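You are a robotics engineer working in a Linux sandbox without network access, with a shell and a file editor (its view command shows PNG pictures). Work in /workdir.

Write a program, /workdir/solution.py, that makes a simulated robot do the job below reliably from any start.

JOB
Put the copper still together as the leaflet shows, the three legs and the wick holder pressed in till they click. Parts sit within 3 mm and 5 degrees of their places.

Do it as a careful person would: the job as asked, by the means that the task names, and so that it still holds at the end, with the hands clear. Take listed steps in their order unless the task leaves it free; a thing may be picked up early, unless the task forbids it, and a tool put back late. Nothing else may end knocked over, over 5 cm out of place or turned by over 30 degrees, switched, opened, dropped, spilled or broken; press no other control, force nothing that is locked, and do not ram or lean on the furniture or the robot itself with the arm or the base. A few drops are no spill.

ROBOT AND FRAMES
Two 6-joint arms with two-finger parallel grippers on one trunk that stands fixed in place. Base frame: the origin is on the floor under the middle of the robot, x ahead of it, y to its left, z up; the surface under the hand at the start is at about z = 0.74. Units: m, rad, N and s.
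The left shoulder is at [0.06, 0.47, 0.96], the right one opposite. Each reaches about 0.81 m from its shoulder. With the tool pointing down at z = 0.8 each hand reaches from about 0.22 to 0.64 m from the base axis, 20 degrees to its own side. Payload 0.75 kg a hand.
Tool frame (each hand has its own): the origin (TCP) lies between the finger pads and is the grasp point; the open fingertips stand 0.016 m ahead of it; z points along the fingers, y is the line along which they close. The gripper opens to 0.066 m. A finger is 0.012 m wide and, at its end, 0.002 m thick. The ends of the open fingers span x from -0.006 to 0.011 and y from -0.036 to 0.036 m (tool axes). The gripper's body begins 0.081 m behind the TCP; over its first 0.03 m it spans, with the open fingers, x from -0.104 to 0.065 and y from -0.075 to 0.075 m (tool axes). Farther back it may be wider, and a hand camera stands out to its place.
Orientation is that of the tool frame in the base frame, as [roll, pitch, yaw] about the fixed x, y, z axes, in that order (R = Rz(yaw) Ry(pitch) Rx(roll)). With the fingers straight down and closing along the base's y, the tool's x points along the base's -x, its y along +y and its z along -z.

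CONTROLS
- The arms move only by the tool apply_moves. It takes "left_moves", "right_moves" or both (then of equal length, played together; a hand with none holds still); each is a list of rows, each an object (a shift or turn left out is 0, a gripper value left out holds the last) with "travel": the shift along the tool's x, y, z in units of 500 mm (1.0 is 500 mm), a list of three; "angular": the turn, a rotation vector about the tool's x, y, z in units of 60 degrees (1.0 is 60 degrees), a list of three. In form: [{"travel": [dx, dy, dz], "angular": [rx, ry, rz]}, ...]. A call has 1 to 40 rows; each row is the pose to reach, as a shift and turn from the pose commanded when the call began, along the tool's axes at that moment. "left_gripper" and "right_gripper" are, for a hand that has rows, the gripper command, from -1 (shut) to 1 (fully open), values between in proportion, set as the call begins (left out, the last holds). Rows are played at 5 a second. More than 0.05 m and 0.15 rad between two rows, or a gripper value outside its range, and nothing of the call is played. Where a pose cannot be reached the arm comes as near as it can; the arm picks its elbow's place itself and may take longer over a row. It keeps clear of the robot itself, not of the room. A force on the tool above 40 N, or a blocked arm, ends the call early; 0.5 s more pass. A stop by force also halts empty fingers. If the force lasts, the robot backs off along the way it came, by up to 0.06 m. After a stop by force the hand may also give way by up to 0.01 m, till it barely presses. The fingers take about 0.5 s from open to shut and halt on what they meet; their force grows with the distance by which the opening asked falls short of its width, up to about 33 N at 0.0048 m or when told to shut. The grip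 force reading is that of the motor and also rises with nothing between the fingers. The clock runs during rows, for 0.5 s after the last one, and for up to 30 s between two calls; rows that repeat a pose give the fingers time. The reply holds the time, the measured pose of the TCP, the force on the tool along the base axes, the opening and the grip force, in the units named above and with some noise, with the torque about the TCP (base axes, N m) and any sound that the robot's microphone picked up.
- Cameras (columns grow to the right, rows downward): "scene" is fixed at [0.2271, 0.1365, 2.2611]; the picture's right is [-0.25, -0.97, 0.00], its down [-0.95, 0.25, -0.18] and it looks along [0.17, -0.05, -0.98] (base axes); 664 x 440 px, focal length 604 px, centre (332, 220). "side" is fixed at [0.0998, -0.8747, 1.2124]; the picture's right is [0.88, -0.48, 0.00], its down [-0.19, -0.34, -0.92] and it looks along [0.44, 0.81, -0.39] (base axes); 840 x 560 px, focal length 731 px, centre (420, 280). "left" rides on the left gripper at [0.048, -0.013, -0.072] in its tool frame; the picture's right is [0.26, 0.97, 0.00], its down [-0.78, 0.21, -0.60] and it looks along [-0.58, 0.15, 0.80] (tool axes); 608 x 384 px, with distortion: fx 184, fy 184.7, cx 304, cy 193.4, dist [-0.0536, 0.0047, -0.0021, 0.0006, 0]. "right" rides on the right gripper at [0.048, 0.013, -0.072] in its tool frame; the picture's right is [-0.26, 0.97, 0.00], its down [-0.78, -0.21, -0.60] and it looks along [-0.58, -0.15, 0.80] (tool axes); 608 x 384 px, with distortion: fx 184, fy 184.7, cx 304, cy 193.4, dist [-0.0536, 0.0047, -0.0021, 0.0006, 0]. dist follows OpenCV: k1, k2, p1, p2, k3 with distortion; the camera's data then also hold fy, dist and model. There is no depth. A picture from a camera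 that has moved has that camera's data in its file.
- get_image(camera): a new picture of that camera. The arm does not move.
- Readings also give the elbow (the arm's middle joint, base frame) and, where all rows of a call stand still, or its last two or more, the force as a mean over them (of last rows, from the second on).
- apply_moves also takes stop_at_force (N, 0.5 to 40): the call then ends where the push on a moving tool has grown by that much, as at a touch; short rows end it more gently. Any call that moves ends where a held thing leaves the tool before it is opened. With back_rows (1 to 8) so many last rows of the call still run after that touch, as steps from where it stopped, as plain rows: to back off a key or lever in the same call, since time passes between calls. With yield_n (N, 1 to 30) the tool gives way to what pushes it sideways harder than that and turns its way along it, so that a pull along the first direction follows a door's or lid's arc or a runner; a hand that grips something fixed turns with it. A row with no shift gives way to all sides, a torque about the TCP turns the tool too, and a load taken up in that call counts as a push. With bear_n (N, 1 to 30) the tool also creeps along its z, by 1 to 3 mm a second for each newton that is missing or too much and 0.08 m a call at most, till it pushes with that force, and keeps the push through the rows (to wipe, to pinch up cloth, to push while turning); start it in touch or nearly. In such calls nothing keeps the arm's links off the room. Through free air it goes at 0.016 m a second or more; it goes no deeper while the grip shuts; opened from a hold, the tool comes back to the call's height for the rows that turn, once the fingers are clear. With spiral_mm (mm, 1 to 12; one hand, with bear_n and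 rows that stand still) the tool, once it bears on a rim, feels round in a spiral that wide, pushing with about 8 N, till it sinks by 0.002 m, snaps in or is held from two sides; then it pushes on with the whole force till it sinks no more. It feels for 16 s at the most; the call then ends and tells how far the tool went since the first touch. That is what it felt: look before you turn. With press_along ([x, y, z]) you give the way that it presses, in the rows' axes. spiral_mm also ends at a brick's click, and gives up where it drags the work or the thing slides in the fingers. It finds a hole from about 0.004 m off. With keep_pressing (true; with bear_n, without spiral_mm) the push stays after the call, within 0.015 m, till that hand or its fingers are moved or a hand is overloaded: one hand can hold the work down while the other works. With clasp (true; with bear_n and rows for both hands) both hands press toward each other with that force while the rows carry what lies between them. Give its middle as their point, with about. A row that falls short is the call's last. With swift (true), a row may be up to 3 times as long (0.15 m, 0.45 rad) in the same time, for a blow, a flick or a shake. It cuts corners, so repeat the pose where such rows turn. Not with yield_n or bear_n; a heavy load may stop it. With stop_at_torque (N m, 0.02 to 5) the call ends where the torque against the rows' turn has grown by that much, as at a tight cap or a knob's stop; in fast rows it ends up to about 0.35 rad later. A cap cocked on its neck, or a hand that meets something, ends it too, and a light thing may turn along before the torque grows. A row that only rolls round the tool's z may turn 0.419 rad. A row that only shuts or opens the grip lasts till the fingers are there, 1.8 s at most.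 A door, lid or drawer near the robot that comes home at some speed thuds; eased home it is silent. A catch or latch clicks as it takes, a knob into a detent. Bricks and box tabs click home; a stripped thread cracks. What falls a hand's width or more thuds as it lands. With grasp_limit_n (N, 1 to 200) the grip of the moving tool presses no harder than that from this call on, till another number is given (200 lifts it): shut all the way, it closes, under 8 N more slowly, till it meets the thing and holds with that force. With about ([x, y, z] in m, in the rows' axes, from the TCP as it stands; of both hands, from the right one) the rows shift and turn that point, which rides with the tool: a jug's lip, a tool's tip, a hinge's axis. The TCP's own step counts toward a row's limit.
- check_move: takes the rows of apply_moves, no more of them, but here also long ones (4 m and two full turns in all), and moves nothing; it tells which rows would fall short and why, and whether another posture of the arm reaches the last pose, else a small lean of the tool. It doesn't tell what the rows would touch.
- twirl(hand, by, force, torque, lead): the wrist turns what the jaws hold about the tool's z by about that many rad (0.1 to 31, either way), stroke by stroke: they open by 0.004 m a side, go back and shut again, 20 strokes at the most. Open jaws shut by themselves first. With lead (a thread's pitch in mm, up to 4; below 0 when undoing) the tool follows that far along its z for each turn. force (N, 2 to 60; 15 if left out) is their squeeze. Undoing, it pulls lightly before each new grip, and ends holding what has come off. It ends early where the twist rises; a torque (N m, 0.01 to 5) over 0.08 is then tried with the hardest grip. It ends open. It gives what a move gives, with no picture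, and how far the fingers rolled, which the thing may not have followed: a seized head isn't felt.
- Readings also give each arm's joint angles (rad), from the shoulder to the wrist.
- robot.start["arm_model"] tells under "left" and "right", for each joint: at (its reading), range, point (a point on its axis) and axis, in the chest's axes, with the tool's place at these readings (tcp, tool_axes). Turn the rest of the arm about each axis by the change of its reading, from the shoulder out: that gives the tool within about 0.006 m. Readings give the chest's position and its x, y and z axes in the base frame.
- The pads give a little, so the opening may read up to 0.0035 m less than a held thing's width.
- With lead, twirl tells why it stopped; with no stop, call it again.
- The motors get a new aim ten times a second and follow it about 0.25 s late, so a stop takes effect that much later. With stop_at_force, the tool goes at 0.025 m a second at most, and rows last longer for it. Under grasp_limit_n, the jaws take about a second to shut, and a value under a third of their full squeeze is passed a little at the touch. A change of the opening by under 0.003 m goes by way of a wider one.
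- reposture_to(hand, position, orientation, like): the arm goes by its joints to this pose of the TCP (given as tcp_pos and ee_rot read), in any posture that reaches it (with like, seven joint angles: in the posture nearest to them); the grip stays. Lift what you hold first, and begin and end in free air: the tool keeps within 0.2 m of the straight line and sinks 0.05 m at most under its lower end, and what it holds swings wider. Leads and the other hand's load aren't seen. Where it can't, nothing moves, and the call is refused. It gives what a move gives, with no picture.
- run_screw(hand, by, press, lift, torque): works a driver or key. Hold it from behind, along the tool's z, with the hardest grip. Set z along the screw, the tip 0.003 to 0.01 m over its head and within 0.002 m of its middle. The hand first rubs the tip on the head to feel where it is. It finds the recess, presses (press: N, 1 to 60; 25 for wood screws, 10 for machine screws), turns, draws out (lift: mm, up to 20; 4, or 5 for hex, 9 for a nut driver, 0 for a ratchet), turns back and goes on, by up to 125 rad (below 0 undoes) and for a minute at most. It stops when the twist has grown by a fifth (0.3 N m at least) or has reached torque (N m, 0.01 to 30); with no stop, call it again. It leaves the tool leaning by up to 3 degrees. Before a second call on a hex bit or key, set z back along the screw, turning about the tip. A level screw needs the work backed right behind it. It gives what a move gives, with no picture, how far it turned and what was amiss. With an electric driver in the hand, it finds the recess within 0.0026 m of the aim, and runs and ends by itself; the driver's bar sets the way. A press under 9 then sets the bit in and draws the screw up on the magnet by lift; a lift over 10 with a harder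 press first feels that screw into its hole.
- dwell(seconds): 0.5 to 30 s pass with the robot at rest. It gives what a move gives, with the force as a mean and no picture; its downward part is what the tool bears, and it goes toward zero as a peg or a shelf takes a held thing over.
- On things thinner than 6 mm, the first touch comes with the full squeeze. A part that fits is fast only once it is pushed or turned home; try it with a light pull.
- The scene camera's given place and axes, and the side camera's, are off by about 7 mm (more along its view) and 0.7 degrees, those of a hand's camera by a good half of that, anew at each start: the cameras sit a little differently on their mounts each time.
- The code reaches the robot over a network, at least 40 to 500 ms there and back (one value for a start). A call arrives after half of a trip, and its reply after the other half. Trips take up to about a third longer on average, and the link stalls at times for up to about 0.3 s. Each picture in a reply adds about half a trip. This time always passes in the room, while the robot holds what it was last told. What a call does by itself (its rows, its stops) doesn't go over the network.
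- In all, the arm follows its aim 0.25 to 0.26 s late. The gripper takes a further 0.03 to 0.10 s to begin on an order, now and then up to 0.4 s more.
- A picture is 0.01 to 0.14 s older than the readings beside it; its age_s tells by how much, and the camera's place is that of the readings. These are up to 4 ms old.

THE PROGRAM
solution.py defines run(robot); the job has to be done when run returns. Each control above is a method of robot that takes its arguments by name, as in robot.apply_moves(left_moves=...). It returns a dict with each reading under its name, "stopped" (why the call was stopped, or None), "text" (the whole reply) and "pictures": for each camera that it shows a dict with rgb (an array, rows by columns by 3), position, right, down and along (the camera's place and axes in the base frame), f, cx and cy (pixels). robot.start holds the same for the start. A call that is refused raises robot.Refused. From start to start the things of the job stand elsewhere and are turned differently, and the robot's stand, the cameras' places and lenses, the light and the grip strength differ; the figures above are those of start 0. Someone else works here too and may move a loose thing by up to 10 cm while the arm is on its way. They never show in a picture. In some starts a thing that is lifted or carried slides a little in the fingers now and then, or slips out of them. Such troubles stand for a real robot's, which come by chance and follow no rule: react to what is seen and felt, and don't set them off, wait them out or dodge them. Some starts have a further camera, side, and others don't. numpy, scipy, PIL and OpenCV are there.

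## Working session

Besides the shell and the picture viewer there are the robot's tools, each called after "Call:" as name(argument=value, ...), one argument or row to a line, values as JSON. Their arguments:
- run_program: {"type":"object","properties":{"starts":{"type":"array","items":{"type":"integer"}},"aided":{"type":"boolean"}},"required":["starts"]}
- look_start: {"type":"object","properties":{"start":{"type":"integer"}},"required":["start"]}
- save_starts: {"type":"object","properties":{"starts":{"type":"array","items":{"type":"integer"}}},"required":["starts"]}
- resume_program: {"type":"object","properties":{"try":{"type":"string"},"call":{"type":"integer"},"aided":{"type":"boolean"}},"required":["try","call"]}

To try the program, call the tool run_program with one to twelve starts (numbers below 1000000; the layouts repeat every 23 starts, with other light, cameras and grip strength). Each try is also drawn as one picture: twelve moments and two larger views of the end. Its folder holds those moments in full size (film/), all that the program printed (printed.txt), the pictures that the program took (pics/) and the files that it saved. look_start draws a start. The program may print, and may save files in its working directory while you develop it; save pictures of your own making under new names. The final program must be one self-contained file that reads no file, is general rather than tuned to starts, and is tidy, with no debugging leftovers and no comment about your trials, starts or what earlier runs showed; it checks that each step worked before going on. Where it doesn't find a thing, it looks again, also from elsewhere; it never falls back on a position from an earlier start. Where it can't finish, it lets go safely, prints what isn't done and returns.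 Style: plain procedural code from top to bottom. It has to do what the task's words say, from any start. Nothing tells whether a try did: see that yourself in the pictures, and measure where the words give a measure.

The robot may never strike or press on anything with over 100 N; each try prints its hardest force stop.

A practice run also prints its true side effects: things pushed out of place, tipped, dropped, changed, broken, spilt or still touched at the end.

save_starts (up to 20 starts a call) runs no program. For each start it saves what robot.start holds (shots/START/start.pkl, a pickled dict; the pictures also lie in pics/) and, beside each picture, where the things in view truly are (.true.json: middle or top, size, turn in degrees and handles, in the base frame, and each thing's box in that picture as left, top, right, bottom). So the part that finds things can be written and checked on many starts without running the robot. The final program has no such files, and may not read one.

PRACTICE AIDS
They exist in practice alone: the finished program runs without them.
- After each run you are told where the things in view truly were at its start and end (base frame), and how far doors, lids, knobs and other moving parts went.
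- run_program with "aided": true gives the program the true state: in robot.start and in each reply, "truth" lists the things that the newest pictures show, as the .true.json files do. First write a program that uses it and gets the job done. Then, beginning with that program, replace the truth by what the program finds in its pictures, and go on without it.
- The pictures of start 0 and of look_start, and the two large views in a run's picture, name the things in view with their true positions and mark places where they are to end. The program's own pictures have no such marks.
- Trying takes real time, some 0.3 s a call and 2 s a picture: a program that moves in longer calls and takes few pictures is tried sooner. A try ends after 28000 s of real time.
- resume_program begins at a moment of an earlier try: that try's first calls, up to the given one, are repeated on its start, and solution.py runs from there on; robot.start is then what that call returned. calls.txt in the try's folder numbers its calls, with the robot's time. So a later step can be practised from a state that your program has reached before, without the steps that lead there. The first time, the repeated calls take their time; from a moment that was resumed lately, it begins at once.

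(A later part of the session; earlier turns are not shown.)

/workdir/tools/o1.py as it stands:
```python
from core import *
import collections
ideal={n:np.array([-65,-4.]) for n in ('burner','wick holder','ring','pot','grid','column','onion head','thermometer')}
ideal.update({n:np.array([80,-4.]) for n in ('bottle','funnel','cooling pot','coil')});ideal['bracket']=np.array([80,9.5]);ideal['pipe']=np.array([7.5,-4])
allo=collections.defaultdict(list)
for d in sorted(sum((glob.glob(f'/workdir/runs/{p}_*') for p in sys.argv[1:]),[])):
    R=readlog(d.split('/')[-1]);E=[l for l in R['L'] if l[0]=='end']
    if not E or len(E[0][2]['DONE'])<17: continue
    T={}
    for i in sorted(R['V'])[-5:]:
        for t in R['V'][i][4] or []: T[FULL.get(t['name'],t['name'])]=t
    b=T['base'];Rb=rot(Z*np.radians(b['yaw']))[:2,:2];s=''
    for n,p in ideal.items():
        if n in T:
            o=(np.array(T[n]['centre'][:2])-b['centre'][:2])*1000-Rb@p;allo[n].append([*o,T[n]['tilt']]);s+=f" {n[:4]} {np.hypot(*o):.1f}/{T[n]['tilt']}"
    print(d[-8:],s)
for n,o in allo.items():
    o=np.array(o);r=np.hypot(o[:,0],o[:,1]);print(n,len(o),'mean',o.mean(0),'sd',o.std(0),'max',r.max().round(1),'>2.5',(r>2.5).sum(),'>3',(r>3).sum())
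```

Call:
run_program(
  starts=[140,147,148,149,151,152,153,154],
  aided=true,
)

```text
start 140: the program ran to its end; ended at 1023 s after 708 calls; force stops 0; side effects: none; picture: runs/032_start140/film.png
truly, at the start (base frame, m): still base middle [0.547, 0.089, 0.827], turned -77.0 degrees; spirit burner middle [0.693, 0.37, 0.759], turned -41.0 degrees; pot ring middle [0.375, 0.462, 0.759], turned -90.0 degrees; copper pot middle [0.325, 0.33, 0.783], turned -78.0 degrees; herb grid middle [0.398, 0.222, 0.753], turned 95.0 degrees; herb column middle [0.345, 0.126, 0.763], turned 15.0 degrees; onion head middle [0.502, -0.132, 0.774], turned -89.0 degrees; catch bottle middle [0.693, -0.181, 0.77], turned 160.0 degrees; porcelain funnel middle [0.416, -0.372, 0.758], turned 67.0 degrees; cooler bracket middle [0.356, -0.064, 0.76], turned 29.0 degrees; cooling pot middle [0.508, -0.362, 0.779], turned 74.0 degrees; cooling coil middle [0.339, -0.287, 0.792], turned -109.0 degrees; swan neck pipe middle [0.583, -0.219, 0.787], turned -89.0 degrees; thermometer middle [0.399, 0.557, 0.751], turned 33.0 degrees; wick holder middle [0.555, 0.451, 0.762], turned -7.0 degrees; stand leg middle [0.59, 0.495, 0.793], turned -90.0 degrees
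truly, at the end (base frame, m): still base middle [0.548, 0.089, 0.827], turned -77.0 degrees; spirit burner middle [0.529, 0.152, 0.777], turned -56.0 degrees; pot ring middle [0.529, 0.152, 0.833], turned -77.0 degrees; copper pot middle [0.529, 0.152, 0.862], turned -86.0 degrees; herb grid middle [0.53, 0.152, 0.894], turned 88.0 degrees; herb column middle [0.529, 0.152, 0.91], turned 28.0 degrees; onion head middle [0.529, 0.152, 0.95], turned -56.0 degrees; catch bottle middle [0.562, 0.01, 0.788], turned 144.0 degrees; porcelain funnel middle [0.563, 0.011, 0.822], turned 26.0 degrees; cooler bracket middle [0.575, 0.014, 0.896], turned -77.0 degrees; cooling pot middle [0.563, 0.011, 0.884], turned 9.0 degrees; cooling coil middle [0.563, 0.011, 0.903], turned 14.0 degrees; swan neck pipe middle [0.546, 0.081, 0.973], turned -77.0 degrees; thermometer middle [0.529, 0.152, 1.007], turned -93.0 degrees; wick holder middle [0.529, 0.152, 0.802], turned -44.0 degrees; stand leg middle [0.516, 0.11, 0.796], turned -176.0 degrees
calls 708 pics 299 cpu 153 wall 1757 mem 381

start 147: the program ran to its end; ended at 1298 s after 753 calls; force stops 0; side effects: none; picture: runs/032_start147/film.png
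truly, at the start (base frame, m): still base middle [0.545, 0.035, 0.827], turned -93.0 degrees; spirit burner middle [0.29, 0.323, 0.765], turned -85.0 degrees; pot ring middle [0.367, 0.418, 0.759], turned -90.0 degrees; copper pot middle [0.389, 0.135, 0.775], turned -31.0 degrees; herb grid middle [0.64, 0.39, 0.757], turned 179.0 degrees; herb column middle [0.517, 0.249, 0.771], turned 89.0 degrees; onion head middle [0.688, -0.262, 0.766], turned 40.0 degrees; catch bottle middle [0.278, -0.155, 0.77], turned -148.0 degrees; porcelain funnel middle [0.337, -0.35, 0.766], turned -5.0 degrees; cooler bracket middle [0.373, -0.003, 0.755], turned 140.0 degrees; cooling pot middle [0.454, -0.441, 0.779], turned -71.0 degrees; cooling coil middle [0.354, -0.188, 0.792], turned -41.0 degrees; swan neck pipe middle [0.595, -0.255, 0.787], turned -90.0 degrees; thermometer middle [0.427, 0.323, 0.759], turned -149.0 degrees; wick holder middle [0.503, 0.401, 0.762], turned -10.0 degrees; stand leg middle [0.582, 0.453, 0.793], turned -90.0 degrees
truly, at the end (base frame, m): still base middle [0.544, 0.036, 0.827], turned -93.0 degrees; spirit burner middle [0.543, 0.101, 0.777], turned 158.0 degrees; pot ring middle [0.544, 0.1, 0.833], turned 147.0 degrees; copper pot middle [0.544, 0.101, 0.862], turned -14.0 degrees; herb grid middle [0.544, 0.101, 0.894], turned 115.0 degrees; herb column middle [0.544, 0.101, 0.91], turned 65.0 degrees; onion head middle [0.544, 0.101, 0.95], turned 33.0 degrees; catch bottle middle [0.535, -0.044, 0.788], turned -87.0 degrees; porcelain funnel middle [0.536, -0.044, 0.822], turned -38.0 degrees; cooler bracket middle [0.549, -0.045, 0.896], turned -93.0 degrees; cooling pot middle [0.535, -0.043, 0.884], turned -74.0 degrees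; cooling coil middle [0.535, -0.043, 0.903], turned -13.0 degrees; swan neck pipe middle [0.539, 0.029, 0.973], turned -94.0 degrees; thermometer middle [0.543, 0.102, 1.007], turned -82.0 degrees; wick holder middle [0.543, 0.101, 0.802], turned -45.0 degrees; stand leg middle [0.52, 0.064, 0.796], turned -133.0 degrees
calls 753 pics 325 cpu 167 wall 2081 mem 369

start 148: the program ran to its end; ended at 1172 s after 744 calls; force stops 0; side effects: none; picture: runs/032_start148/film.png
truly, at the start (base frame, m): still base middle [0.403, 0.005, 0.827], turned 6.0 degrees; spirit burner middle [0.653, 0.45, 0.759], turned -90.0 degrees; pot ring middle [0.325, 0.412, 0.759], turned -90.0 degrees; copper pot middle [0.533, 0.158, 0.775], turned 55.0 degrees; herb grid middle [0.32, 0.286, 0.761], turned 58.0 degrees; herb column middle [0.287, 0.143, 0.763], turned -89.0 degrees; onion head middle [0.65, -0.222, 0.766], turned 121.0 degrees; catch bottle middle [0.383, -0.356, 0.778], turned 2.0 degrees; porcelain funnel middle [0.276, -0.311, 0.766], turned -101.0 degrees; cooler bracket middle [0.313, -0.227, 0.763], turned -80.0 degrees; cooling pot middle [0.505, -0.424, 0.779], turned -34.0 degrees; cooling coil middle [0.445, -0.282, 0.792], turned -90.0 degrees; swan neck pipe middle [0.525, -0.283, 0.787], turned -90.0 degrees; thermometer middle [0.391, 0.29, 0.759], turned 6.0 degrees; wick holder middle [0.578, 0.068, 0.754], turned -77.0 degrees; stand leg middle [0.54, 0.445, 0.793], turned -90.0 degrees
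truly, at the end (base frame, m): still base middle [0.403, 0.005, 0.827], turned 5.0 degrees; spirit burner middle [0.338, -0.004, 0.777], turned -144.0 degrees; pot ring middle [0.339, -0.005, 0.833], turned -115.0 degrees; copper pot middle [0.339, -0.005, 0.862], turned 29.0 degrees; herb grid middle [0.339, -0.005, 0.894], turned 62.0 degrees; herb column middle [0.338, -0.005, 0.91], turned -113.0 degrees; onion head middle [0.339, -0.005, 0.95], turned 126.0 degrees; catch bottle middle [0.482, 0.008, 0.788], turned 25.0 degrees; porcelain funnel middle [0.483, 0.01, 0.822], turned -157.0 degrees; cooler bracket middle [0.482, 0.021, 0.896], turned 5.0 degrees; cooling pot middle [0.483, 0.009, 0.884], turned 1.0 degrees; cooling coil middle [0.483, 0.009, 0.903], turned -146.0 degrees; swan neck pipe middle [0.411, 0.002, 0.973], turned 5.0 degrees; thermometer middle [0.339, -0.004, 1.007], turned -49.0 degrees; wick holder middle [0.338, -0.004, 0.802], turned -81.0 degrees; stand leg middle [0.378, -0.023, 0.796], turned -136.0 degrees
calls 744 pics 320 cpu 182 wall 1958 mem 396

start 149: the program ran to its end; ended at 1051 s after 641 calls; force stops 0; side effects: none; picture: runs/032_start149/film.png
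truly, at the start (base frame, m): still base middle [0.519, 0.03, 0.827], turned -89.0 degrees; spirit burner middle [0.718, 0.333, 0.759], turned 69.0 degrees; pot ring middle [0.375, 0.412, 0.759], turned -90.0 degrees; copper pot middle [0.312, 0.242, 0.783], turned -118.0 degrees; herb grid middle [0.311, 0.065, 0.753], turned 117.0 degrees; herb column middle [0.533, 0.495, 0.768], turned 12.0 degrees; onion head middle [0.341, -0.047, 0.766], turned -150.0 degrees; catch bottle middle [0.545, -0.424, 0.77], turned -25.0 degrees; porcelain funnel middle [0.391, -0.377, 0.766], turned 95.0 degrees; cooler bracket middle [0.35, -0.165, 0.763], turned 171.0 degrees; cooling pot middle [0.466, -0.282, 0.787], turned 149.0 degrees; cooling coil middle [0.494, -0.161, 0.792], turned -69.0 degrees; swan neck pipe middle [0.593, -0.248, 0.787], turned -88.0 degrees; thermometer middle [0.386, 0.039, 0.751], turned -27.0 degrees; wick holder middle [0.661, 0.417, 0.754], turned -20.0 degrees; stand leg middle [0.59, 0.445, 0.793], turned -90.0 degrees
truly, at the end (base frame, m): still base middle [0.519, 0.03, 0.827], turned -89.0 degrees; spirit burner middle [0.514, 0.095, 0.777], turned 68.0 degrees; pot ring middle [0.515, 0.095, 0.833], turned -90.0 degrees; copper pot middle [0.515, 0.094, 0.862], turned -119.0 degrees; herb grid middle [0.515, 0.094, 0.894], turned 106.0 degrees; herb column middle [0.516, 0.094, 0.91], turned -53.0 degrees; onion head middle [0.516, 0.094, 0.95], turned -131.0 degrees; catch bottle middle [0.517, -0.05, 0.788], turned -25.0 degrees; porcelain funnel middle [0.518, -0.05, 0.822], turned 66.0 degrees; cooler bracket middle [0.53, -0.05, 0.896], turned -89.0 degrees; cooling pot middle [0.517, -0.051, 0.884], turned 128.0 degrees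; cooling coil middle [0.516, -0.051, 0.903], turned -70.0 degrees; swan neck pipe middle [0.516, 0.021, 0.973], turned -90.0 degrees; thermometer middle [0.516, 0.093, 1.007], turned -17.0 degrees; wick holder middle [0.514, 0.095, 0.802], turned -1.0 degrees; stand leg middle [0.493, 0.056, 0.796], turned -178.0 degrees
calls 641 pics 273 cpu 142 wall 1609 mem 405

start 151: the program ran to its end; ended at 1326 s after 732 calls; force stops 0; side effects: none; picture: runs/032_start151/film.png
truly, at the start (base frame, m): still base middle [0.565, 0.0, 0.827], turned -90.0 degrees; spirit burner middle [0.469, 0.195, 0.767], turned 16.0 degrees; pot ring middle [0.4, 0.338, 0.759], turned -86.0 degrees; copper pot middle [0.412, -0.049, 0.775], turned -71.0 degrees; herb grid middle [0.423, 0.095, 0.753], turned 142.0 degrees; herb column middle [0.554, 0.279, 0.771], turned 112.0 degrees; onion head middle [0.344, -0.329, 0.772], turned -138.0 degrees; catch bottle middle [0.487, -0.502, 0.77], turned 150.0 degrees; porcelain funnel middle [0.589, -0.244, 0.766], turned 14.0 degrees; cooler bracket middle [0.461, -0.214, 0.763], turned 60.0 degrees; cooling pot middle [0.553, -0.337, 0.785], turned 35.0 degrees; cooling coil middle [0.32, -0.162, 0.784], turned -24.0 degrees; swan neck pipe middle [0.645, -0.305, 0.787], turned -90.0 degrees; thermometer middle [0.718, 0.379, 0.751], turned 38.0 degrees; wick holder middle [0.719, 0.292, 0.754], turned 153.0 degrees; stand leg middle [0.612, 0.386, 0.793], turned -86.0 degrees
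truly, at the end (base frame, m): still base middle [0.564, 0.0, 0.827], turned -90.0 degrees; spirit burner middle [0.56, 0.066, 0.777], turned 7.0 degrees; pot ring middle [0.56, 0.065, 0.833], turned -90.0 degrees; copper pot middle [0.561, 0.064, 0.862], turned -50.0 degrees; herb grid middle [0.562, 0.064, 0.894], turned 163.0 degrees; herb column middle [0.562, 0.065, 0.91], turned 82.0 degrees; onion head middle [0.562, 0.065, 0.95], turned 53.0 degrees; catch bottle middle [0.561, -0.08, 0.788], turned 174.0 degrees; porcelain funnel middle [0.561, -0.079, 0.822], turned 17.0 degrees; cooler bracket middle [0.574, -0.079, 0.896], turned -90.0 degrees; cooling pot middle [0.562, -0.079, 0.884], turned 39.0 degrees; cooling coil middle [0.561, -0.08, 0.903], turned -64.0 degrees; swan neck pipe middle [0.561, -0.007, 0.973], turned -90.0 degrees; thermometer middle [0.561, 0.065, 1.007], turned -12.0 degrees; wick holder middle [0.56, 0.066, 0.802], turned 146.0 degrees; stand leg middle [0.538, 0.027, 0.796], turned -119.0 degrees
calls 732 pics 311 cpu 181 wall 2022 mem 359

start 152: the program ran to its end; ended at 1295 s after 843 calls; force stops 0; side effects: none; picture: runs/032_start152/film.png
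truly, at the start (base frame, m): still base middle [0.527, -0.003, 0.827], turned 115.0 degrees; spirit burner middle [0.435, 0.199, 0.767], turned 160.0 degrees; pot ring middle [0.355, 0.36, 0.759], turned -90.0 degrees; copper pot middle [0.335, 0.036, 0.775], turned 162.0 degrees; herb grid middle [0.673, 0.291, 0.753], turned 80.0 degrees; herb column middle [0.317, 0.228, 0.771], turned 76.0 degrees; onion head middle [0.468, -0.238, 0.774], turned 126.0 degrees; catch bottle middle [0.326, -0.477, 0.758], turned 3.0 degrees; porcelain funnel middle [0.369, -0.058, 0.758], turned 91.0 degrees; cooler bracket middle [0.311, -0.208, 0.764], turned 87.0 degrees; cooling pot middle [0.497, -0.458, 0.779], turned 50.0 degrees; cooling coil middle [0.748, -0.259, 0.784], turned 176.0 degrees; swan neck pipe middle [0.595, -0.305, 0.787], turned -90.0 degrees; thermometer middle [0.705, 0.367, 0.751], turned 2.0 degrees; wick holder middle [0.613, 0.334, 0.754], turned -126.0 degrees; stand leg middle [0.57, 0.393, 0.793], turned -90.0 degrees
truly, at the end (base frame, m): still base middle [0.526, -0.002, 0.827], turned 115.0 degrees; spirit burner middle [0.556, -0.06, 0.777], turned -82.0 degrees; pot ring middle [0.557, -0.06, 0.833], turned -6.0 degrees; copper pot middle [0.556, -0.059, 0.862], turned 145.0 degrees; herb grid middle [0.556, -0.059, 0.894], turned 104.0 degrees; herb column middle [0.556, -0.06, 0.91], turned -180.0 degrees; onion head middle [0.556, -0.06, 0.95], turned 112.0 degrees; catch bottle middle [0.497, 0.072, 0.788], turned -4.0 degrees; porcelain funnel middle [0.497, 0.071, 0.822], turned 45.0 degrees; cooler bracket middle [0.484, 0.066, 0.896], turned 115.0 degrees; cooling pot middle [0.496, 0.072, 0.884], turned -56.0 degrees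; cooling coil middle [0.498, 0.072, 0.903], turned -149.0 degrees; swan neck pipe middle [0.528, 0.006, 0.973], turned 114.0 degrees; thermometer middle [0.557, -0.06, 1.007], turned 6.0 degrees; wick holder middle [0.556, -0.06, 0.802], turned -60.0 degrees; stand leg middle [0.561, -0.016, 0.796], turned -68.0 degrees
calls 843 pics 362 cpu 206 wall 2068 mem 426

start 153: the program ran to its end; ended at 977 s after 679 calls; force stops 0; side effects: none; picture: runs/032_start153/film.png
truly, at the start (base frame, m): still base middle [0.494, 0.019, 0.827], turned -91.0 degrees; spirit burner middle [0.478, 0.451, 0.763], turned 134.0 degrees; pot ring middle [0.375, 0.362, 0.759], turned -90.0 degrees; copper pot middle [0.336, 0.226, 0.783], turned 46.0 degrees; herb grid middle [0.619, 0.163, 0.758], turned 178.0 degrees; herb column middle [0.49, 0.225, 0.771], turned -90.0 degrees; onion head middle [0.317, -0.295, 0.774], turned 174.0 degrees; catch bottle middle [0.364, -0.487, 0.77], turned -160.0 degrees; porcelain funnel middle [0.355, -0.375, 0.766], turned -137.0 degrees; cooler bracket middle [0.341, -0.073, 0.755], turned 45.0 degrees; cooling pot middle [0.534, -0.454, 0.779], turned 39.0 degrees; cooling coil middle [0.288, -0.199, 0.789], turned -168.0 degrees; swan neck pipe middle [0.595, -0.305, 0.787], turned -90.0 degrees; thermometer middle [0.533, 0.337, 0.759], turned -33.0 degrees; wick holder middle [0.573, 0.462, 0.754], turned 176.0 degrees; stand leg middle [0.59, 0.395, 0.793], turned -90.0 degrees
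truly, at the end (base frame, m): still base middle [0.494, 0.019, 0.827], turned -91.0 degrees; spirit burner middle [0.491, 0.084, 0.777], turned 42.0 degrees; pot ring middle [0.492, 0.084, 0.833], turned -91.0 degrees; copper pot middle [0.492, 0.084, 0.862], turned 45.0 degrees; herb grid middle [0.492, 0.083, 0.894], turned -133.0 degrees; herb column middle [0.492, 0.083, 0.91], turned -91.0 degrees; onion head middle [0.491, 0.084, 0.95], turned 44.0 degrees; catch bottle middle [0.488, -0.06, 0.788], turned 29.0 degrees; porcelain funnel middle [0.489, -0.06, 0.822], turned -118.0 degrees; cooler bracket middle [0.501, -0.061, 0.896], turned -91.0 degrees; cooling pot middle [0.489, -0.06, 0.884], turned 68.0 degrees; cooling coil middle [0.489, -0.06, 0.903], turned 119.0 degrees; swan neck pipe middle [0.49, 0.012, 0.973], turned -92.0 degrees; thermometer middle [0.492, 0.084, 1.007], turned -55.0 degrees; wick holder middle [0.491, 0.084, 0.802], turned -165.0 degrees; stand leg middle [0.468, 0.047, 0.796], turned 179.0 degrees
calls 679 pics 298 cpu 148 wall 1674 mem 423

start 154: the program ran to its end; ended at 1093 s after 781 calls; force stops 0; side effects: none; picture: runs/032_start154/film.png
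truly, at the start (base frame, m): still base middle [0.568, 0.015, 0.827], turned -92.0 degrees; spirit burner middle [0.782, 0.31, 0.759], turned -76.0 degrees; pot ring middle [0.425, 0.362, 0.759], turned -90.0 degrees; copper pot middle [0.485, 0.226, 0.783], turned 116.0 degrees; herb grid middle [0.399, 0.122, 0.753], turned 179.0 degrees; herb column middle [0.36, 0.022, 0.763], turned -106.0 degrees; onion head middle [0.618, -0.481, 0.766], turned 121.0 degrees; catch bottle middle [0.397, -0.426, 0.778], turned -91.0 degrees; porcelain funnel middle [0.325, -0.282, 0.758], turned 83.0 degrees; cooler bracket middle [0.419, -0.201, 0.763], turned 168.0 degrees; cooling pot middle [0.497, -0.471, 0.779], turned -110.0 degrees; cooling coil middle [0.52, -0.187, 0.792], turned -35.0 degrees; swan neck pipe middle [0.635, -0.3, 0.787], turned -89.0 degrees; thermometer middle [0.676, 0.165, 0.751], turned 85.0 degrees; wick holder middle [0.649, 0.458, 0.754], turned -138.0 degrees; stand leg middle [0.64, 0.395, 0.793], turned -90.0 degrees
truly, at the end (base frame, m): still base middle [0.63, 0.008, 0.827], turned -91.0 degrees; spirit burner middle [0.627, 0.073, 0.777], turned -128.0 degrees; pot ring middle [0.628, 0.073, 0.833], turned 29.0 degrees; copper pot middle [0.628, 0.073, 0.862], turned -176.0 degrees; herb grid middle [0.627, 0.073, 0.894], turned -83.0 degrees; herb column middle [0.628, 0.073, 0.91], turned -8.0 degrees; onion head middle [0.629, 0.073, 0.95], turned -80.0 degrees; catch bottle middle [0.624, -0.072, 0.788], turned 23.0 degrees; porcelain funnel middle [0.624, -0.071, 0.822], turned -138.0 degrees; cooler bracket middle [0.638, -0.072, 0.896], turned -91.0 degrees; cooling pot middle [0.625, -0.071, 0.884], turned 10.0 degrees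; cooling coil middle [0.624, -0.071, 0.903], turned 55.0 degrees; swan neck pipe middle [0.626, 0.001, 0.973], turned -92.0 degrees; thermometer middle [0.628, 0.073, 1.007], turned 102.0 degrees; stand leg middle [0.605, 0.036, 0.796], turned -100.0 degrees; stand leg middle [0.606, 0.112, 0.796], turned 180.0 degrees
calls 781 pics 342 cpu 158 wall 1870 mem 376
```

```bash
cd /workdir/tools; export OPENBLAS_NUM_THREADS=1; python3 o1.py 032 2>&1 | tail -30; cd ..; for r in runs/032*; do echo $r $(grep -c STEP $r/trace.txt) snaps $(grep -c "heard: snap" $r/trace.txt); grep -h -E "REPLY|review|ERROR|askew|gone" $r/trace.txt | grep -v "heard: snap" | cut -c1-170; grep STEP $r/trace.txt | sed 's/.*STEP //' | uniq -c | awk '$1>1' | tr '\n' ';'; echo; done
```

```text
start140  burn 0.7/0 wick 0.7/0 ring 0.7/0 pot 0.7/0 grid 0.8/0 colu 0.7/0 onio 0.7/0 ther 0.7/0 bott 0.2/0 funn 1.2/0 cool 1.2/1 coil 1.2/1 brac 0.9/1 pipe 0.3/0
start147  burn 0.4/0 wick 0.4/0 ring 1.3/0 pot 0.6/0 grid 0.6/0 colu 0.6/0 onio 0.6/0 ther 1.0/0 bott 0.9/0 funn 0.4/0 cool 1.1/1 coil 1.1/1 brac 0.7/1 pipe 0.7/0
start148  burn 0.9/0 wick 0.9/0 ring 0.5/0 pot 0.5/0 grid 0.5/0 colu 0.7/0 onio 0.5/0 ther 0.8/0 bott 1.0/0 funn 2.0/0 cool 1.0/1 coil 1.0/1 brac 0.5/1 pipe 0.4/0
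start149  burn 0.2/0 wick 0.2/0 ring 1.1/0 pot 1.5/0 grid 1.5/0 colu 2.3/0 onio 2.3/0 ther 2.9/0 bott 0.6/0 funn 1.6/0 cool 1.1/1 coil 1.0/1 brac 0.2/1 pipe 1.7/0
start151  burn 1.0/0 wick 1.0/0 ring 0.0/0 pot 1.4/0 grid 2.2/0 colu 2.0/0 onio 2.0/0 ther 1.0/0 bott 1.0/0 funn 1.4/0 cool 2.2/1 coil 1.0/1 brac 1.1/1 pipe 1.1/0
start152  burn 1.3/0 wick 1.3/0 ring 0.8/0 pot 1.1/0 grid 1.1/0 colu 1.3/0 onio 1.3/0 ther 0.8/0 bott 1.2/0 funn 1.7/0 cool 0.3/1 coil 2.2/1 brac 0.6/1 pipe 1.6/0
start153  burn 0.1/0 wick 0.1/0 ring 0.9/0 pot 0.9/0 grid 1.4/0 colu 1.4/0 onio 0.1/0 ther 0.9/0 bott 1.1/0 funn 1.0/0 cool 1.0/1 coil 1.0/1 brac 1.1/1 pipe 0.4/0
start154  burn 0.1/0 wick 0.1/0 ring 0.9/0 pot 0.9/0 grid 0.1/0 colu 0.9/0 onio 1.9/0 ther 0.9/0 bott 0.6/0 funn 1.1/0 cool 1.0/1 coil 1.1/1 brac 0.2/1 pipe 0.4/0
burner 8 mean [-0.34  0.16  0.  ] sd [0.37 0.52 0.  ] max 1.3 >2.5 0 >3 0
wick holder 8 mean [-0.34  0.16  0.  ] sd [0.37 0.52 0.  ] max 1.3 >2.5 0 >3 0
ring 8 mean [ 0.41 -0.22  0.  ] sd [0.52 0.49 0.  ] max 1.3 >2.5 0 >3 0
pot 8 mean [ 0.41 -0.22  0.  ] sd [0.74 0.5  0.  ] max 1.5 >2.5 0 >3 0
grid 8 mean [ 0.54 -0.34  0.  ] sd [0.85 0.56 0.  ] max 2.2 >2.5 0 >3 0
column 8 mean [ 0.54 -0.34  0.  ] sd [1.11 0.51 0.  ] max 2.3 >2.5 0 >3 0
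onion head 8 mean [ 0.66 -0.22  0.  ] sd [1.15 0.44 0.  ] max 2.3 >2.5 0 >3 0
thermometer 8 mean [ 0.54 -0.09  0.  ] sd [0.82 0.85 0.  ] max 2.9 >2.5 1 >3 0
bottle 8 mean [-0.05  0.03  0.  ] sd [0.81 0.35 0.  ] max 1.2 >2.5 0 >3 0
funnel 8 mean [0.58 0.53 0.  ] sd [0.68 0.92 0.  ] max 2.0 >2.5 0 >3 0
cooling pot 8 mean [0.45 0.53 1.  ] sd [0.75 0.67 0.  ] max 2.2 >2.5 0 >3 0
coil 8 mean [0.33 0.41 1.  ] sd [0.94 0.66 0.  ] max 2.2 >2.5 0 >3 0
bracket 8 mean [-0.08  0.05  1.  ] sd [0.47 0.56 0.  ] max 1.1 >2.5 0 >3 0
pipe 8 mean [0.43 0.03 0.  ] sd [0.63 0.63 0.  ] max 1.7 >2.5 0 >3 0
runs/032_start140 18 snaps 4
      2 bracket;
runs/032_start147 18 snaps 4
[160 p77 311s] REPLY ['heard: pop']
[173 p81 333s] review first leg 2
      2 first leg;
runs/032_start148 18 snaps 4
[393 p167 645s] review onion head 6
[731 p315 1139s] review coil 3
      2 wick holder;
runs/032_start149 17 snaps 4

runs/032_start151 19 snaps 4
[102 p40 246s] pick wick holder 0.04 gone
[102 p40 246s] review wick holder 2
      3 wick holder;
runs/032_start152 21 snaps 4
      2 wick holder;      2 second leg;      2 bottle;      2 pipe;
runs/032_start153 17 snaps 4

runs/032_start154 19 snaps 4
      2 burner;      2 onion head;
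```

View /workdir/runs/032_start154/film.png

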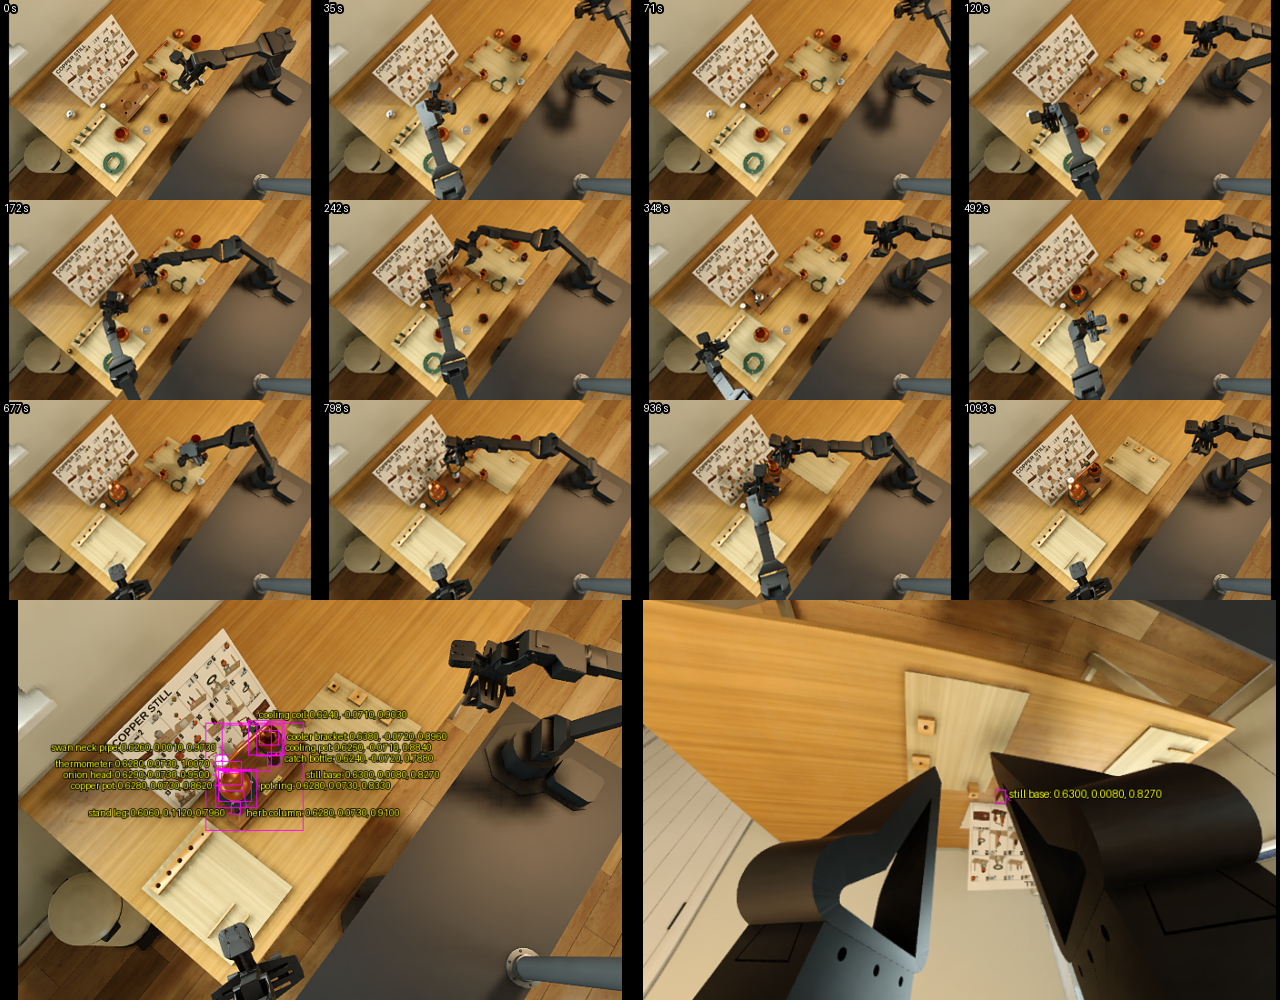

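```bash
cd /workdir; grep -A75 "STEP first leg" runs/032_start147/trace.txt | cut -c1-170 | head -80; echo; grep -B3 -A30 "STEP pot" runs/032_start149/trace.txt | cut -c1-170 | tail -22; tail -18 runs/032_start149/trace.txt; grep PLACED runs/032_start149/trace.txt
```

```text
[109 p51 237s] STEP first leg
[109 p51 237s] plan first leg left -1.98 False
[113 p52 251s] pick first leg 0.69 [19.2  1.9 47.4 -7.9 -8.2 -2.2]
[115 p53 253s] pick first leg 0.7 [ 8.8 -0.4 20.9 -2.4 -5.8 -0.3]
[117 p54 255s] pick first leg 0.65 [ 0.9 -1.4  0.3  1.8  5.2  3.3]
[119 p55 257s] pick first leg 0.65 [-1.3 -0.7 -0.9  1.1 -3.9 -2.8]
[121 p56 259s] pick first leg 0.63 [ 0.9  0.8  0.8 -1.5  2.7 -1. ]
[123 p56 262s] shut 14.7 20.6
[125 p57 265s] lifted 14.7 0.63 [  0.6   0.    0.1 -14.2   4.9   6.7]
[129 p59 275s] wider base 0.59 0.59 0.13
[129 p59 275s] check 0.62 0.59 0.59 [ 0.7 -0.3 30.9  0.4  0.7  0. ]
[132 p61 279s] check 0.56 0.58 0.58 [ 2.  -1.4 17.1 -7.1 -8.2 -0. ]
[135 p63 281s] check 0.56 0.59 0.59 [ 0.5 -0.9 16.3 -5.2 -3.1  0. ]
[136 p63 284s] down [-1.4  1.5  9.2  5.6  5.1 -0. ] [ 0.9 23.2  7.8 -0.   0.  -0.1] [4.2, -2.8, 5.1]
[137 p63 285s] drift [-0.6  0.5 10.6  3.9  3.7 -0. ]
[138 p63 287s] down [-1.2 -0.2  4.2 -1.7  4.4 -0. ] [-0.6 21.9  3.8 -2.6 -2.4  0.9] [-2.5, 1.5, 1.7]
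[139 p63 288s] down [-1.3  0.3 -0.5  1.8  7.   0. ] [ 0.6 24.6  0.5 -4.8  5.7  0.7] [4.1, -1.0, 3.8]
[141 p65 288s] check 0.6 0.61 0.61 [-0.3 -0.4  0.7 -4.4 -0.7  0. ]
[142 p65 290s] push 6 [1.4, -1.0, 11.4] [ 0.8 38.9 12.  -1.4  7.3 -4.9]
[144 p67 290s] check 0.6 0.6 0.6 [-0.2 -0.4  0.6 -4.4 -1.5  0. ]
[145 p67 293s] push 10 [12.4, -8.2, 15.1] [ 0.8 52.  13.8  1.4 17.8 -6.4]
[147 p69 293s] check 0.61 0.61 0.61 [-0.2 -0.4  0.5 -4.   0.9 -0. ]
[148 p69 296s] push 14 [13.4, -8.8, 16.0] [ 2.8 58.4 28.5 -4.  15.5  1.4]
[150 p71 296s] check 0.59 0.61 0.61 [-0.1 -0.5  0.4 -3.8 -0.6 -0. ]
[151 p71 298s] push 18 [6.2, -4.8, 12.9] [ 2.4 57.5 14.9  1.4 24.1  2.4]
[153 p73 298s] wider first leg 0.15 0.41 12.16
[153 p73 298s] check 0.15 0.58 0.58 [  8.1  -5.4 -17.3 -23.5 -25.2  -0. ]
[156 p75 302s] wider base 0.3 0.35 5.84
[156 p75 302s] wider first leg 0.14 0.38 10.66
[156 p75 302s] check 0.14 0.3 0.3 [  8.9  -3.  -11.6 -22.3 -33.7   0. ]
[159 p77 306s] wider base 0.23 0.24 6.16
[159 p77 306s] wider first leg 0.14 0.3 6.03
[159 p77 306s] check 0.14 0.23 0.23 [ 10.   -2.   -6.6 -24.  -39.5  -0. ]
[160 p77 311s] REPLY ['heard: pop']
[160 p77 311s] no room to place
[160 p77 311s] no room to place
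[160 p77 311s] no room to place
[160 p77 311s] no room to place
[160 p77 311s] no room to place
[160 p77 311s] no room to place
[160 p77 311s] no room to place
[160 p77 311s] no room to place
[160 p77 311s] no room to place
[160 p77 311s] no room to place
[160 p77 311s] no room to place
[160 p77 311s] no room to place
[160 p77 311s] no room to place
[160 p77 311s] no room to place
[160 p77 311s] no room to place
[160 p77 311s] no room to place
[160 p77 311s] no room to place
[160 p77 311s] no room to place
[160 p77 311s] no room to place
[160 p77 311s] no room to place
[160 p77 311s] no room to place
[160 p77 311s] no room to place
[160 p77 311s] no room to place
[160 p77 311s] no room to place
[160 p77 311s] no room to place
[160 p77 311s] no room to place
[163 p78 320s] wider first leg 0.16 0.17 0.65
[165 p79 322s] wider first leg 0.13 0.42 8.0
[167 p80 324s] wider first leg 0.12 0.38 8.12
[169 p80 328s] down [-0.  -0.2  0.6  1.3 -2.3  0. ] [-1.8 21.   8.3  5.4 -6.9 -1.8] [-0.3, -0.2, 2.0]
[173 p81 333s] wider first leg 0.08 0.08 0.65
[173 p81 333s] review first leg 2
[176 p82 344s] wider first leg 0.1 0.14 2.7
[178 p83 349s] wider first leg 0.25 0.37 1.21
[181 p84 360s] examine first leg 6.57 [385.7 -27.1 744.4] 1
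[187 p87 376s] recognise first leg 39 0.52
[187 p87 376s] STEP first leg
[187 p87 376s] plan first leg left -7.97 False
[191 p88 394s] pick first leg 0.63 [ 18.4  -2.   37.1   5.9 -27.2   4. ]
[193 p89 396s] pick first leg 0.59 [12.8 -0.1 19.8  3.3  0.1  3.9]
[195 p90 398s] pick first leg 0.65 [ 2.9 -0.   1.8  0.4  8.7  0.5]
[197 p91 400s] pick first leg 0.66 [ 1.5 -0.1  1.4  1.2  3.9 -3.4]
[199 p92 402s] pick first leg 0.63 [ 1.5 -0.   1.3  0.5  4.7 -4.4]
[201 p92 404s] shut 14.9 21.2
[203 p93 407s] lifted 14.9 0.58 [-0.3 -0.  -0.6  1.7  1.8  1.8]
[207 p95 420s] check 0.57 0.59 0.59 [-2.4  0.1 32.9  5.2 19.2  0. ]

[274 p118 483s] check 0.56 0.7 0.67 [-0.   0.6 12.3 -0.7  0.3 -0. ]
[275 p118 486s] down [ 0.4  0.8  6.3  5.7 -2.6 -0. ] [-0.3 21.4  9.9 -5.2 -9.2  0.6] [2.5, -1.7, 1.1]
[276 p118 487s] down [ 0.3  0.6  0.9  4.4 -4.2 -0. ] [ 3.7 24.1  7.3 -9.4 -7.2  4. ] [2.0, -2.3, 1.1]
[278 p120 487s] check 0.55 0.71 0.65 [ 0.2  0.3  0.5  2.6 -3.4 -0. ]
[283 p122 492s] check 0.57 0.71 0.66 [-0.1  0.3 -0.5 -0.8  7.  -0. ]
[283 p122 492s] PLACED pot 0.35 -0.48 0.4 [-65.3  -4.1  86. ] [ 0.3 -0.2 -3.2]
[283 p122 492s] STEP grid
[283 p122 492s] plan grid left -3.39 False
[287 p123 504s] pick grid 0.66 [16.  -2.5 59.  14.7 24.4 -8.5]
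[289 p124 507s] pick grid 0.63 [ 1.4  0.  20.4 -2.4 -5.7  3.8]
[291 p125 509s] pick grid 0.6 [ -2.5   0.1  -2.1  -3.4 -10.1   5. ]
[293 p126 510s] pick grid 0.59 [-0.7 -0.7 -1.5  0.3 -2.9 -2.5]
[295 p126 513s] shut 12.6 32.9
[297 p127 516s] lifted 12.6 0.58 [ 0.3 -0.2  0.6  6.2 -5.3 -1.1]
[301 p129 525s] check 0.58 0.6 0.61 [  1.2  -0.4  52.3 -11.7  -7.4  -0. ]
[304 p131 528s] check 0.6 0.61 0.6 [  0.8   0.5  36.4   7.3 -14.2  -0. ]
[307 p133 530s] wider grid 0.47 0.48 0.4
[307 p133 530s] check 0.47 0.61 0.59 [-1.   1.1  6.9 15.5 11.8  0. ]
[308 p133 533s] down [ 0.4 -0.2  1.  -2.8  0.8 -0. ] [  1.  -24.4  12.2   0.   -8.1   3.3] [13.6, -10.8, 4.5]
[310 p135 533s] wider grid 0.41 0.42 -0.15
[310 p135 533s] check 0.41 0.63 0.57 [ 0.3 -0.2  1.1 -7.8 -1.7 -0. ]
[315 p137 540s] check 0.53 0.6 0.58 [-0.  -0.1  0.8  0.3 -2.3 -0. ]
[630 p269 1018s] PLACED thermometer 0.46 0.03 0.54 [-64.9  -3.5 254.5] [-72.8  -0.2  56.1]
[640 p273 1049s] FINAL 
   burner [ 1.7 -0.2  0.4] 0 
   first leg [0.6 0.2 0.2] 0 
   second leg [ 0.8 -0.2  0.1] 0 
   third leg [ 0.6 -0.2  0.2] 0 
   ring [ 1.2 -0.1  0.1] 0 
   pot [ 0.4 -0.2  0.6] 0 
   grid [0.5 0.5 0.6] 0 
   column [1.  0.6 0.2] 0 
   onion head [0.9 0.1 0.7] 0 
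   bottle [2.3 0.1 2.1] 0 
   funnel [ 1.7 -0.8  0.7] 0 
   bracket [0.3 0.8 1.1] 0 
   cooling pot [ 1.  -0.3  1.1] 0 
   coil [3.2 0.1 2.8] 0 
   pipe [0.7 0.1 1.2] 0 
   thermometer [0.7 1.2 0.6] 0
[74 p32 179s] PLACED burner 0.64 0.35 0.2 [-64.5  -3.6  17.1] [-64.5  -3.6  17.1]
[113 p50 233s] PLACED burner 1.66 0.14 0.39 [-66.3  -5.   16.9] [-66.3  -5.   16.9]
[149 p64 287s] PLACED first leg 0.51 -0.02 0.13 [-65.3  40.4  11. ] [-65.3  40.4  11. ]
[184 p80 336s] PLACED second leg 0.72 0.14 0.21 [-103.8  -25.9   11.1] [-103.8  -25.9   11.1]
[219 p94 391s] PLACED third leg 0.23 -0.1 0.26 [-27.  -25.8  10.9] [-27.  -25.8  10.9]
[252 p108 447s] PLACED ring 1.12 -0.16 0.05 [-65.6  -3.9  89. ] [-65.6  -3.9  89. ]
[283 p122 492s] PLACED pot 0.35 -0.48 0.4 [-65.3  -4.1  86. ] [ 0.3 -0.2 -3.2]
[315 p137 540s] PLACED grid 0.11 0.81 0.13 [-64.9  -4.1 141.2] [-0.5 -0.5 55.2]
[349 p151 591s] PLACED column 0.78 1.82 0.3 [-65.6  -4.4 147.9] [-0.7  0.5 61.8]
[382 p165 639s] PLACED onion head 0.49 0.34 0.52 [-65.1  -3.5 183.2] [ 0.3 -0.3 35.7]
[413 p179 685s] PLACED bottle 2.19 -0.09 1.7 [78.2 -2.7 16.9] [78.2 -2.7 16.9]
[449 p196 739s] PLACED funnel 2.19 -0.31 1.24 [78.4 -2.5 63. ] [ 1.3  1.  46.1]
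[493 p215 800s] PLACED bracket 0.47 0.92 0.97 [ 79.7  -3.8 140.7] [ 79.7  -3.8 140.7]
[534 p231 863s] PLACED cooling pot 0.82 0.58 0.67 [ 80.3  -3.2 104.8] [  0.5  -0.  -35.7]
[570 p245 917s] PLACED coil 1.37 -0.25 1.38 [ 78.8  -4.  118.8] [-1.5  1.2 14.2]
[598 p257 967s] PLACED pipe 1.35 0.51 1.3 [  7.5  -5.7 197.9] [-2.2 72.2 76.7]
[630 p269 1018s] PLACED thermometer 0.46 0.03 0.54 [-64.9  -3.5 254.5] [-72.8  -0.2  56.1]
```

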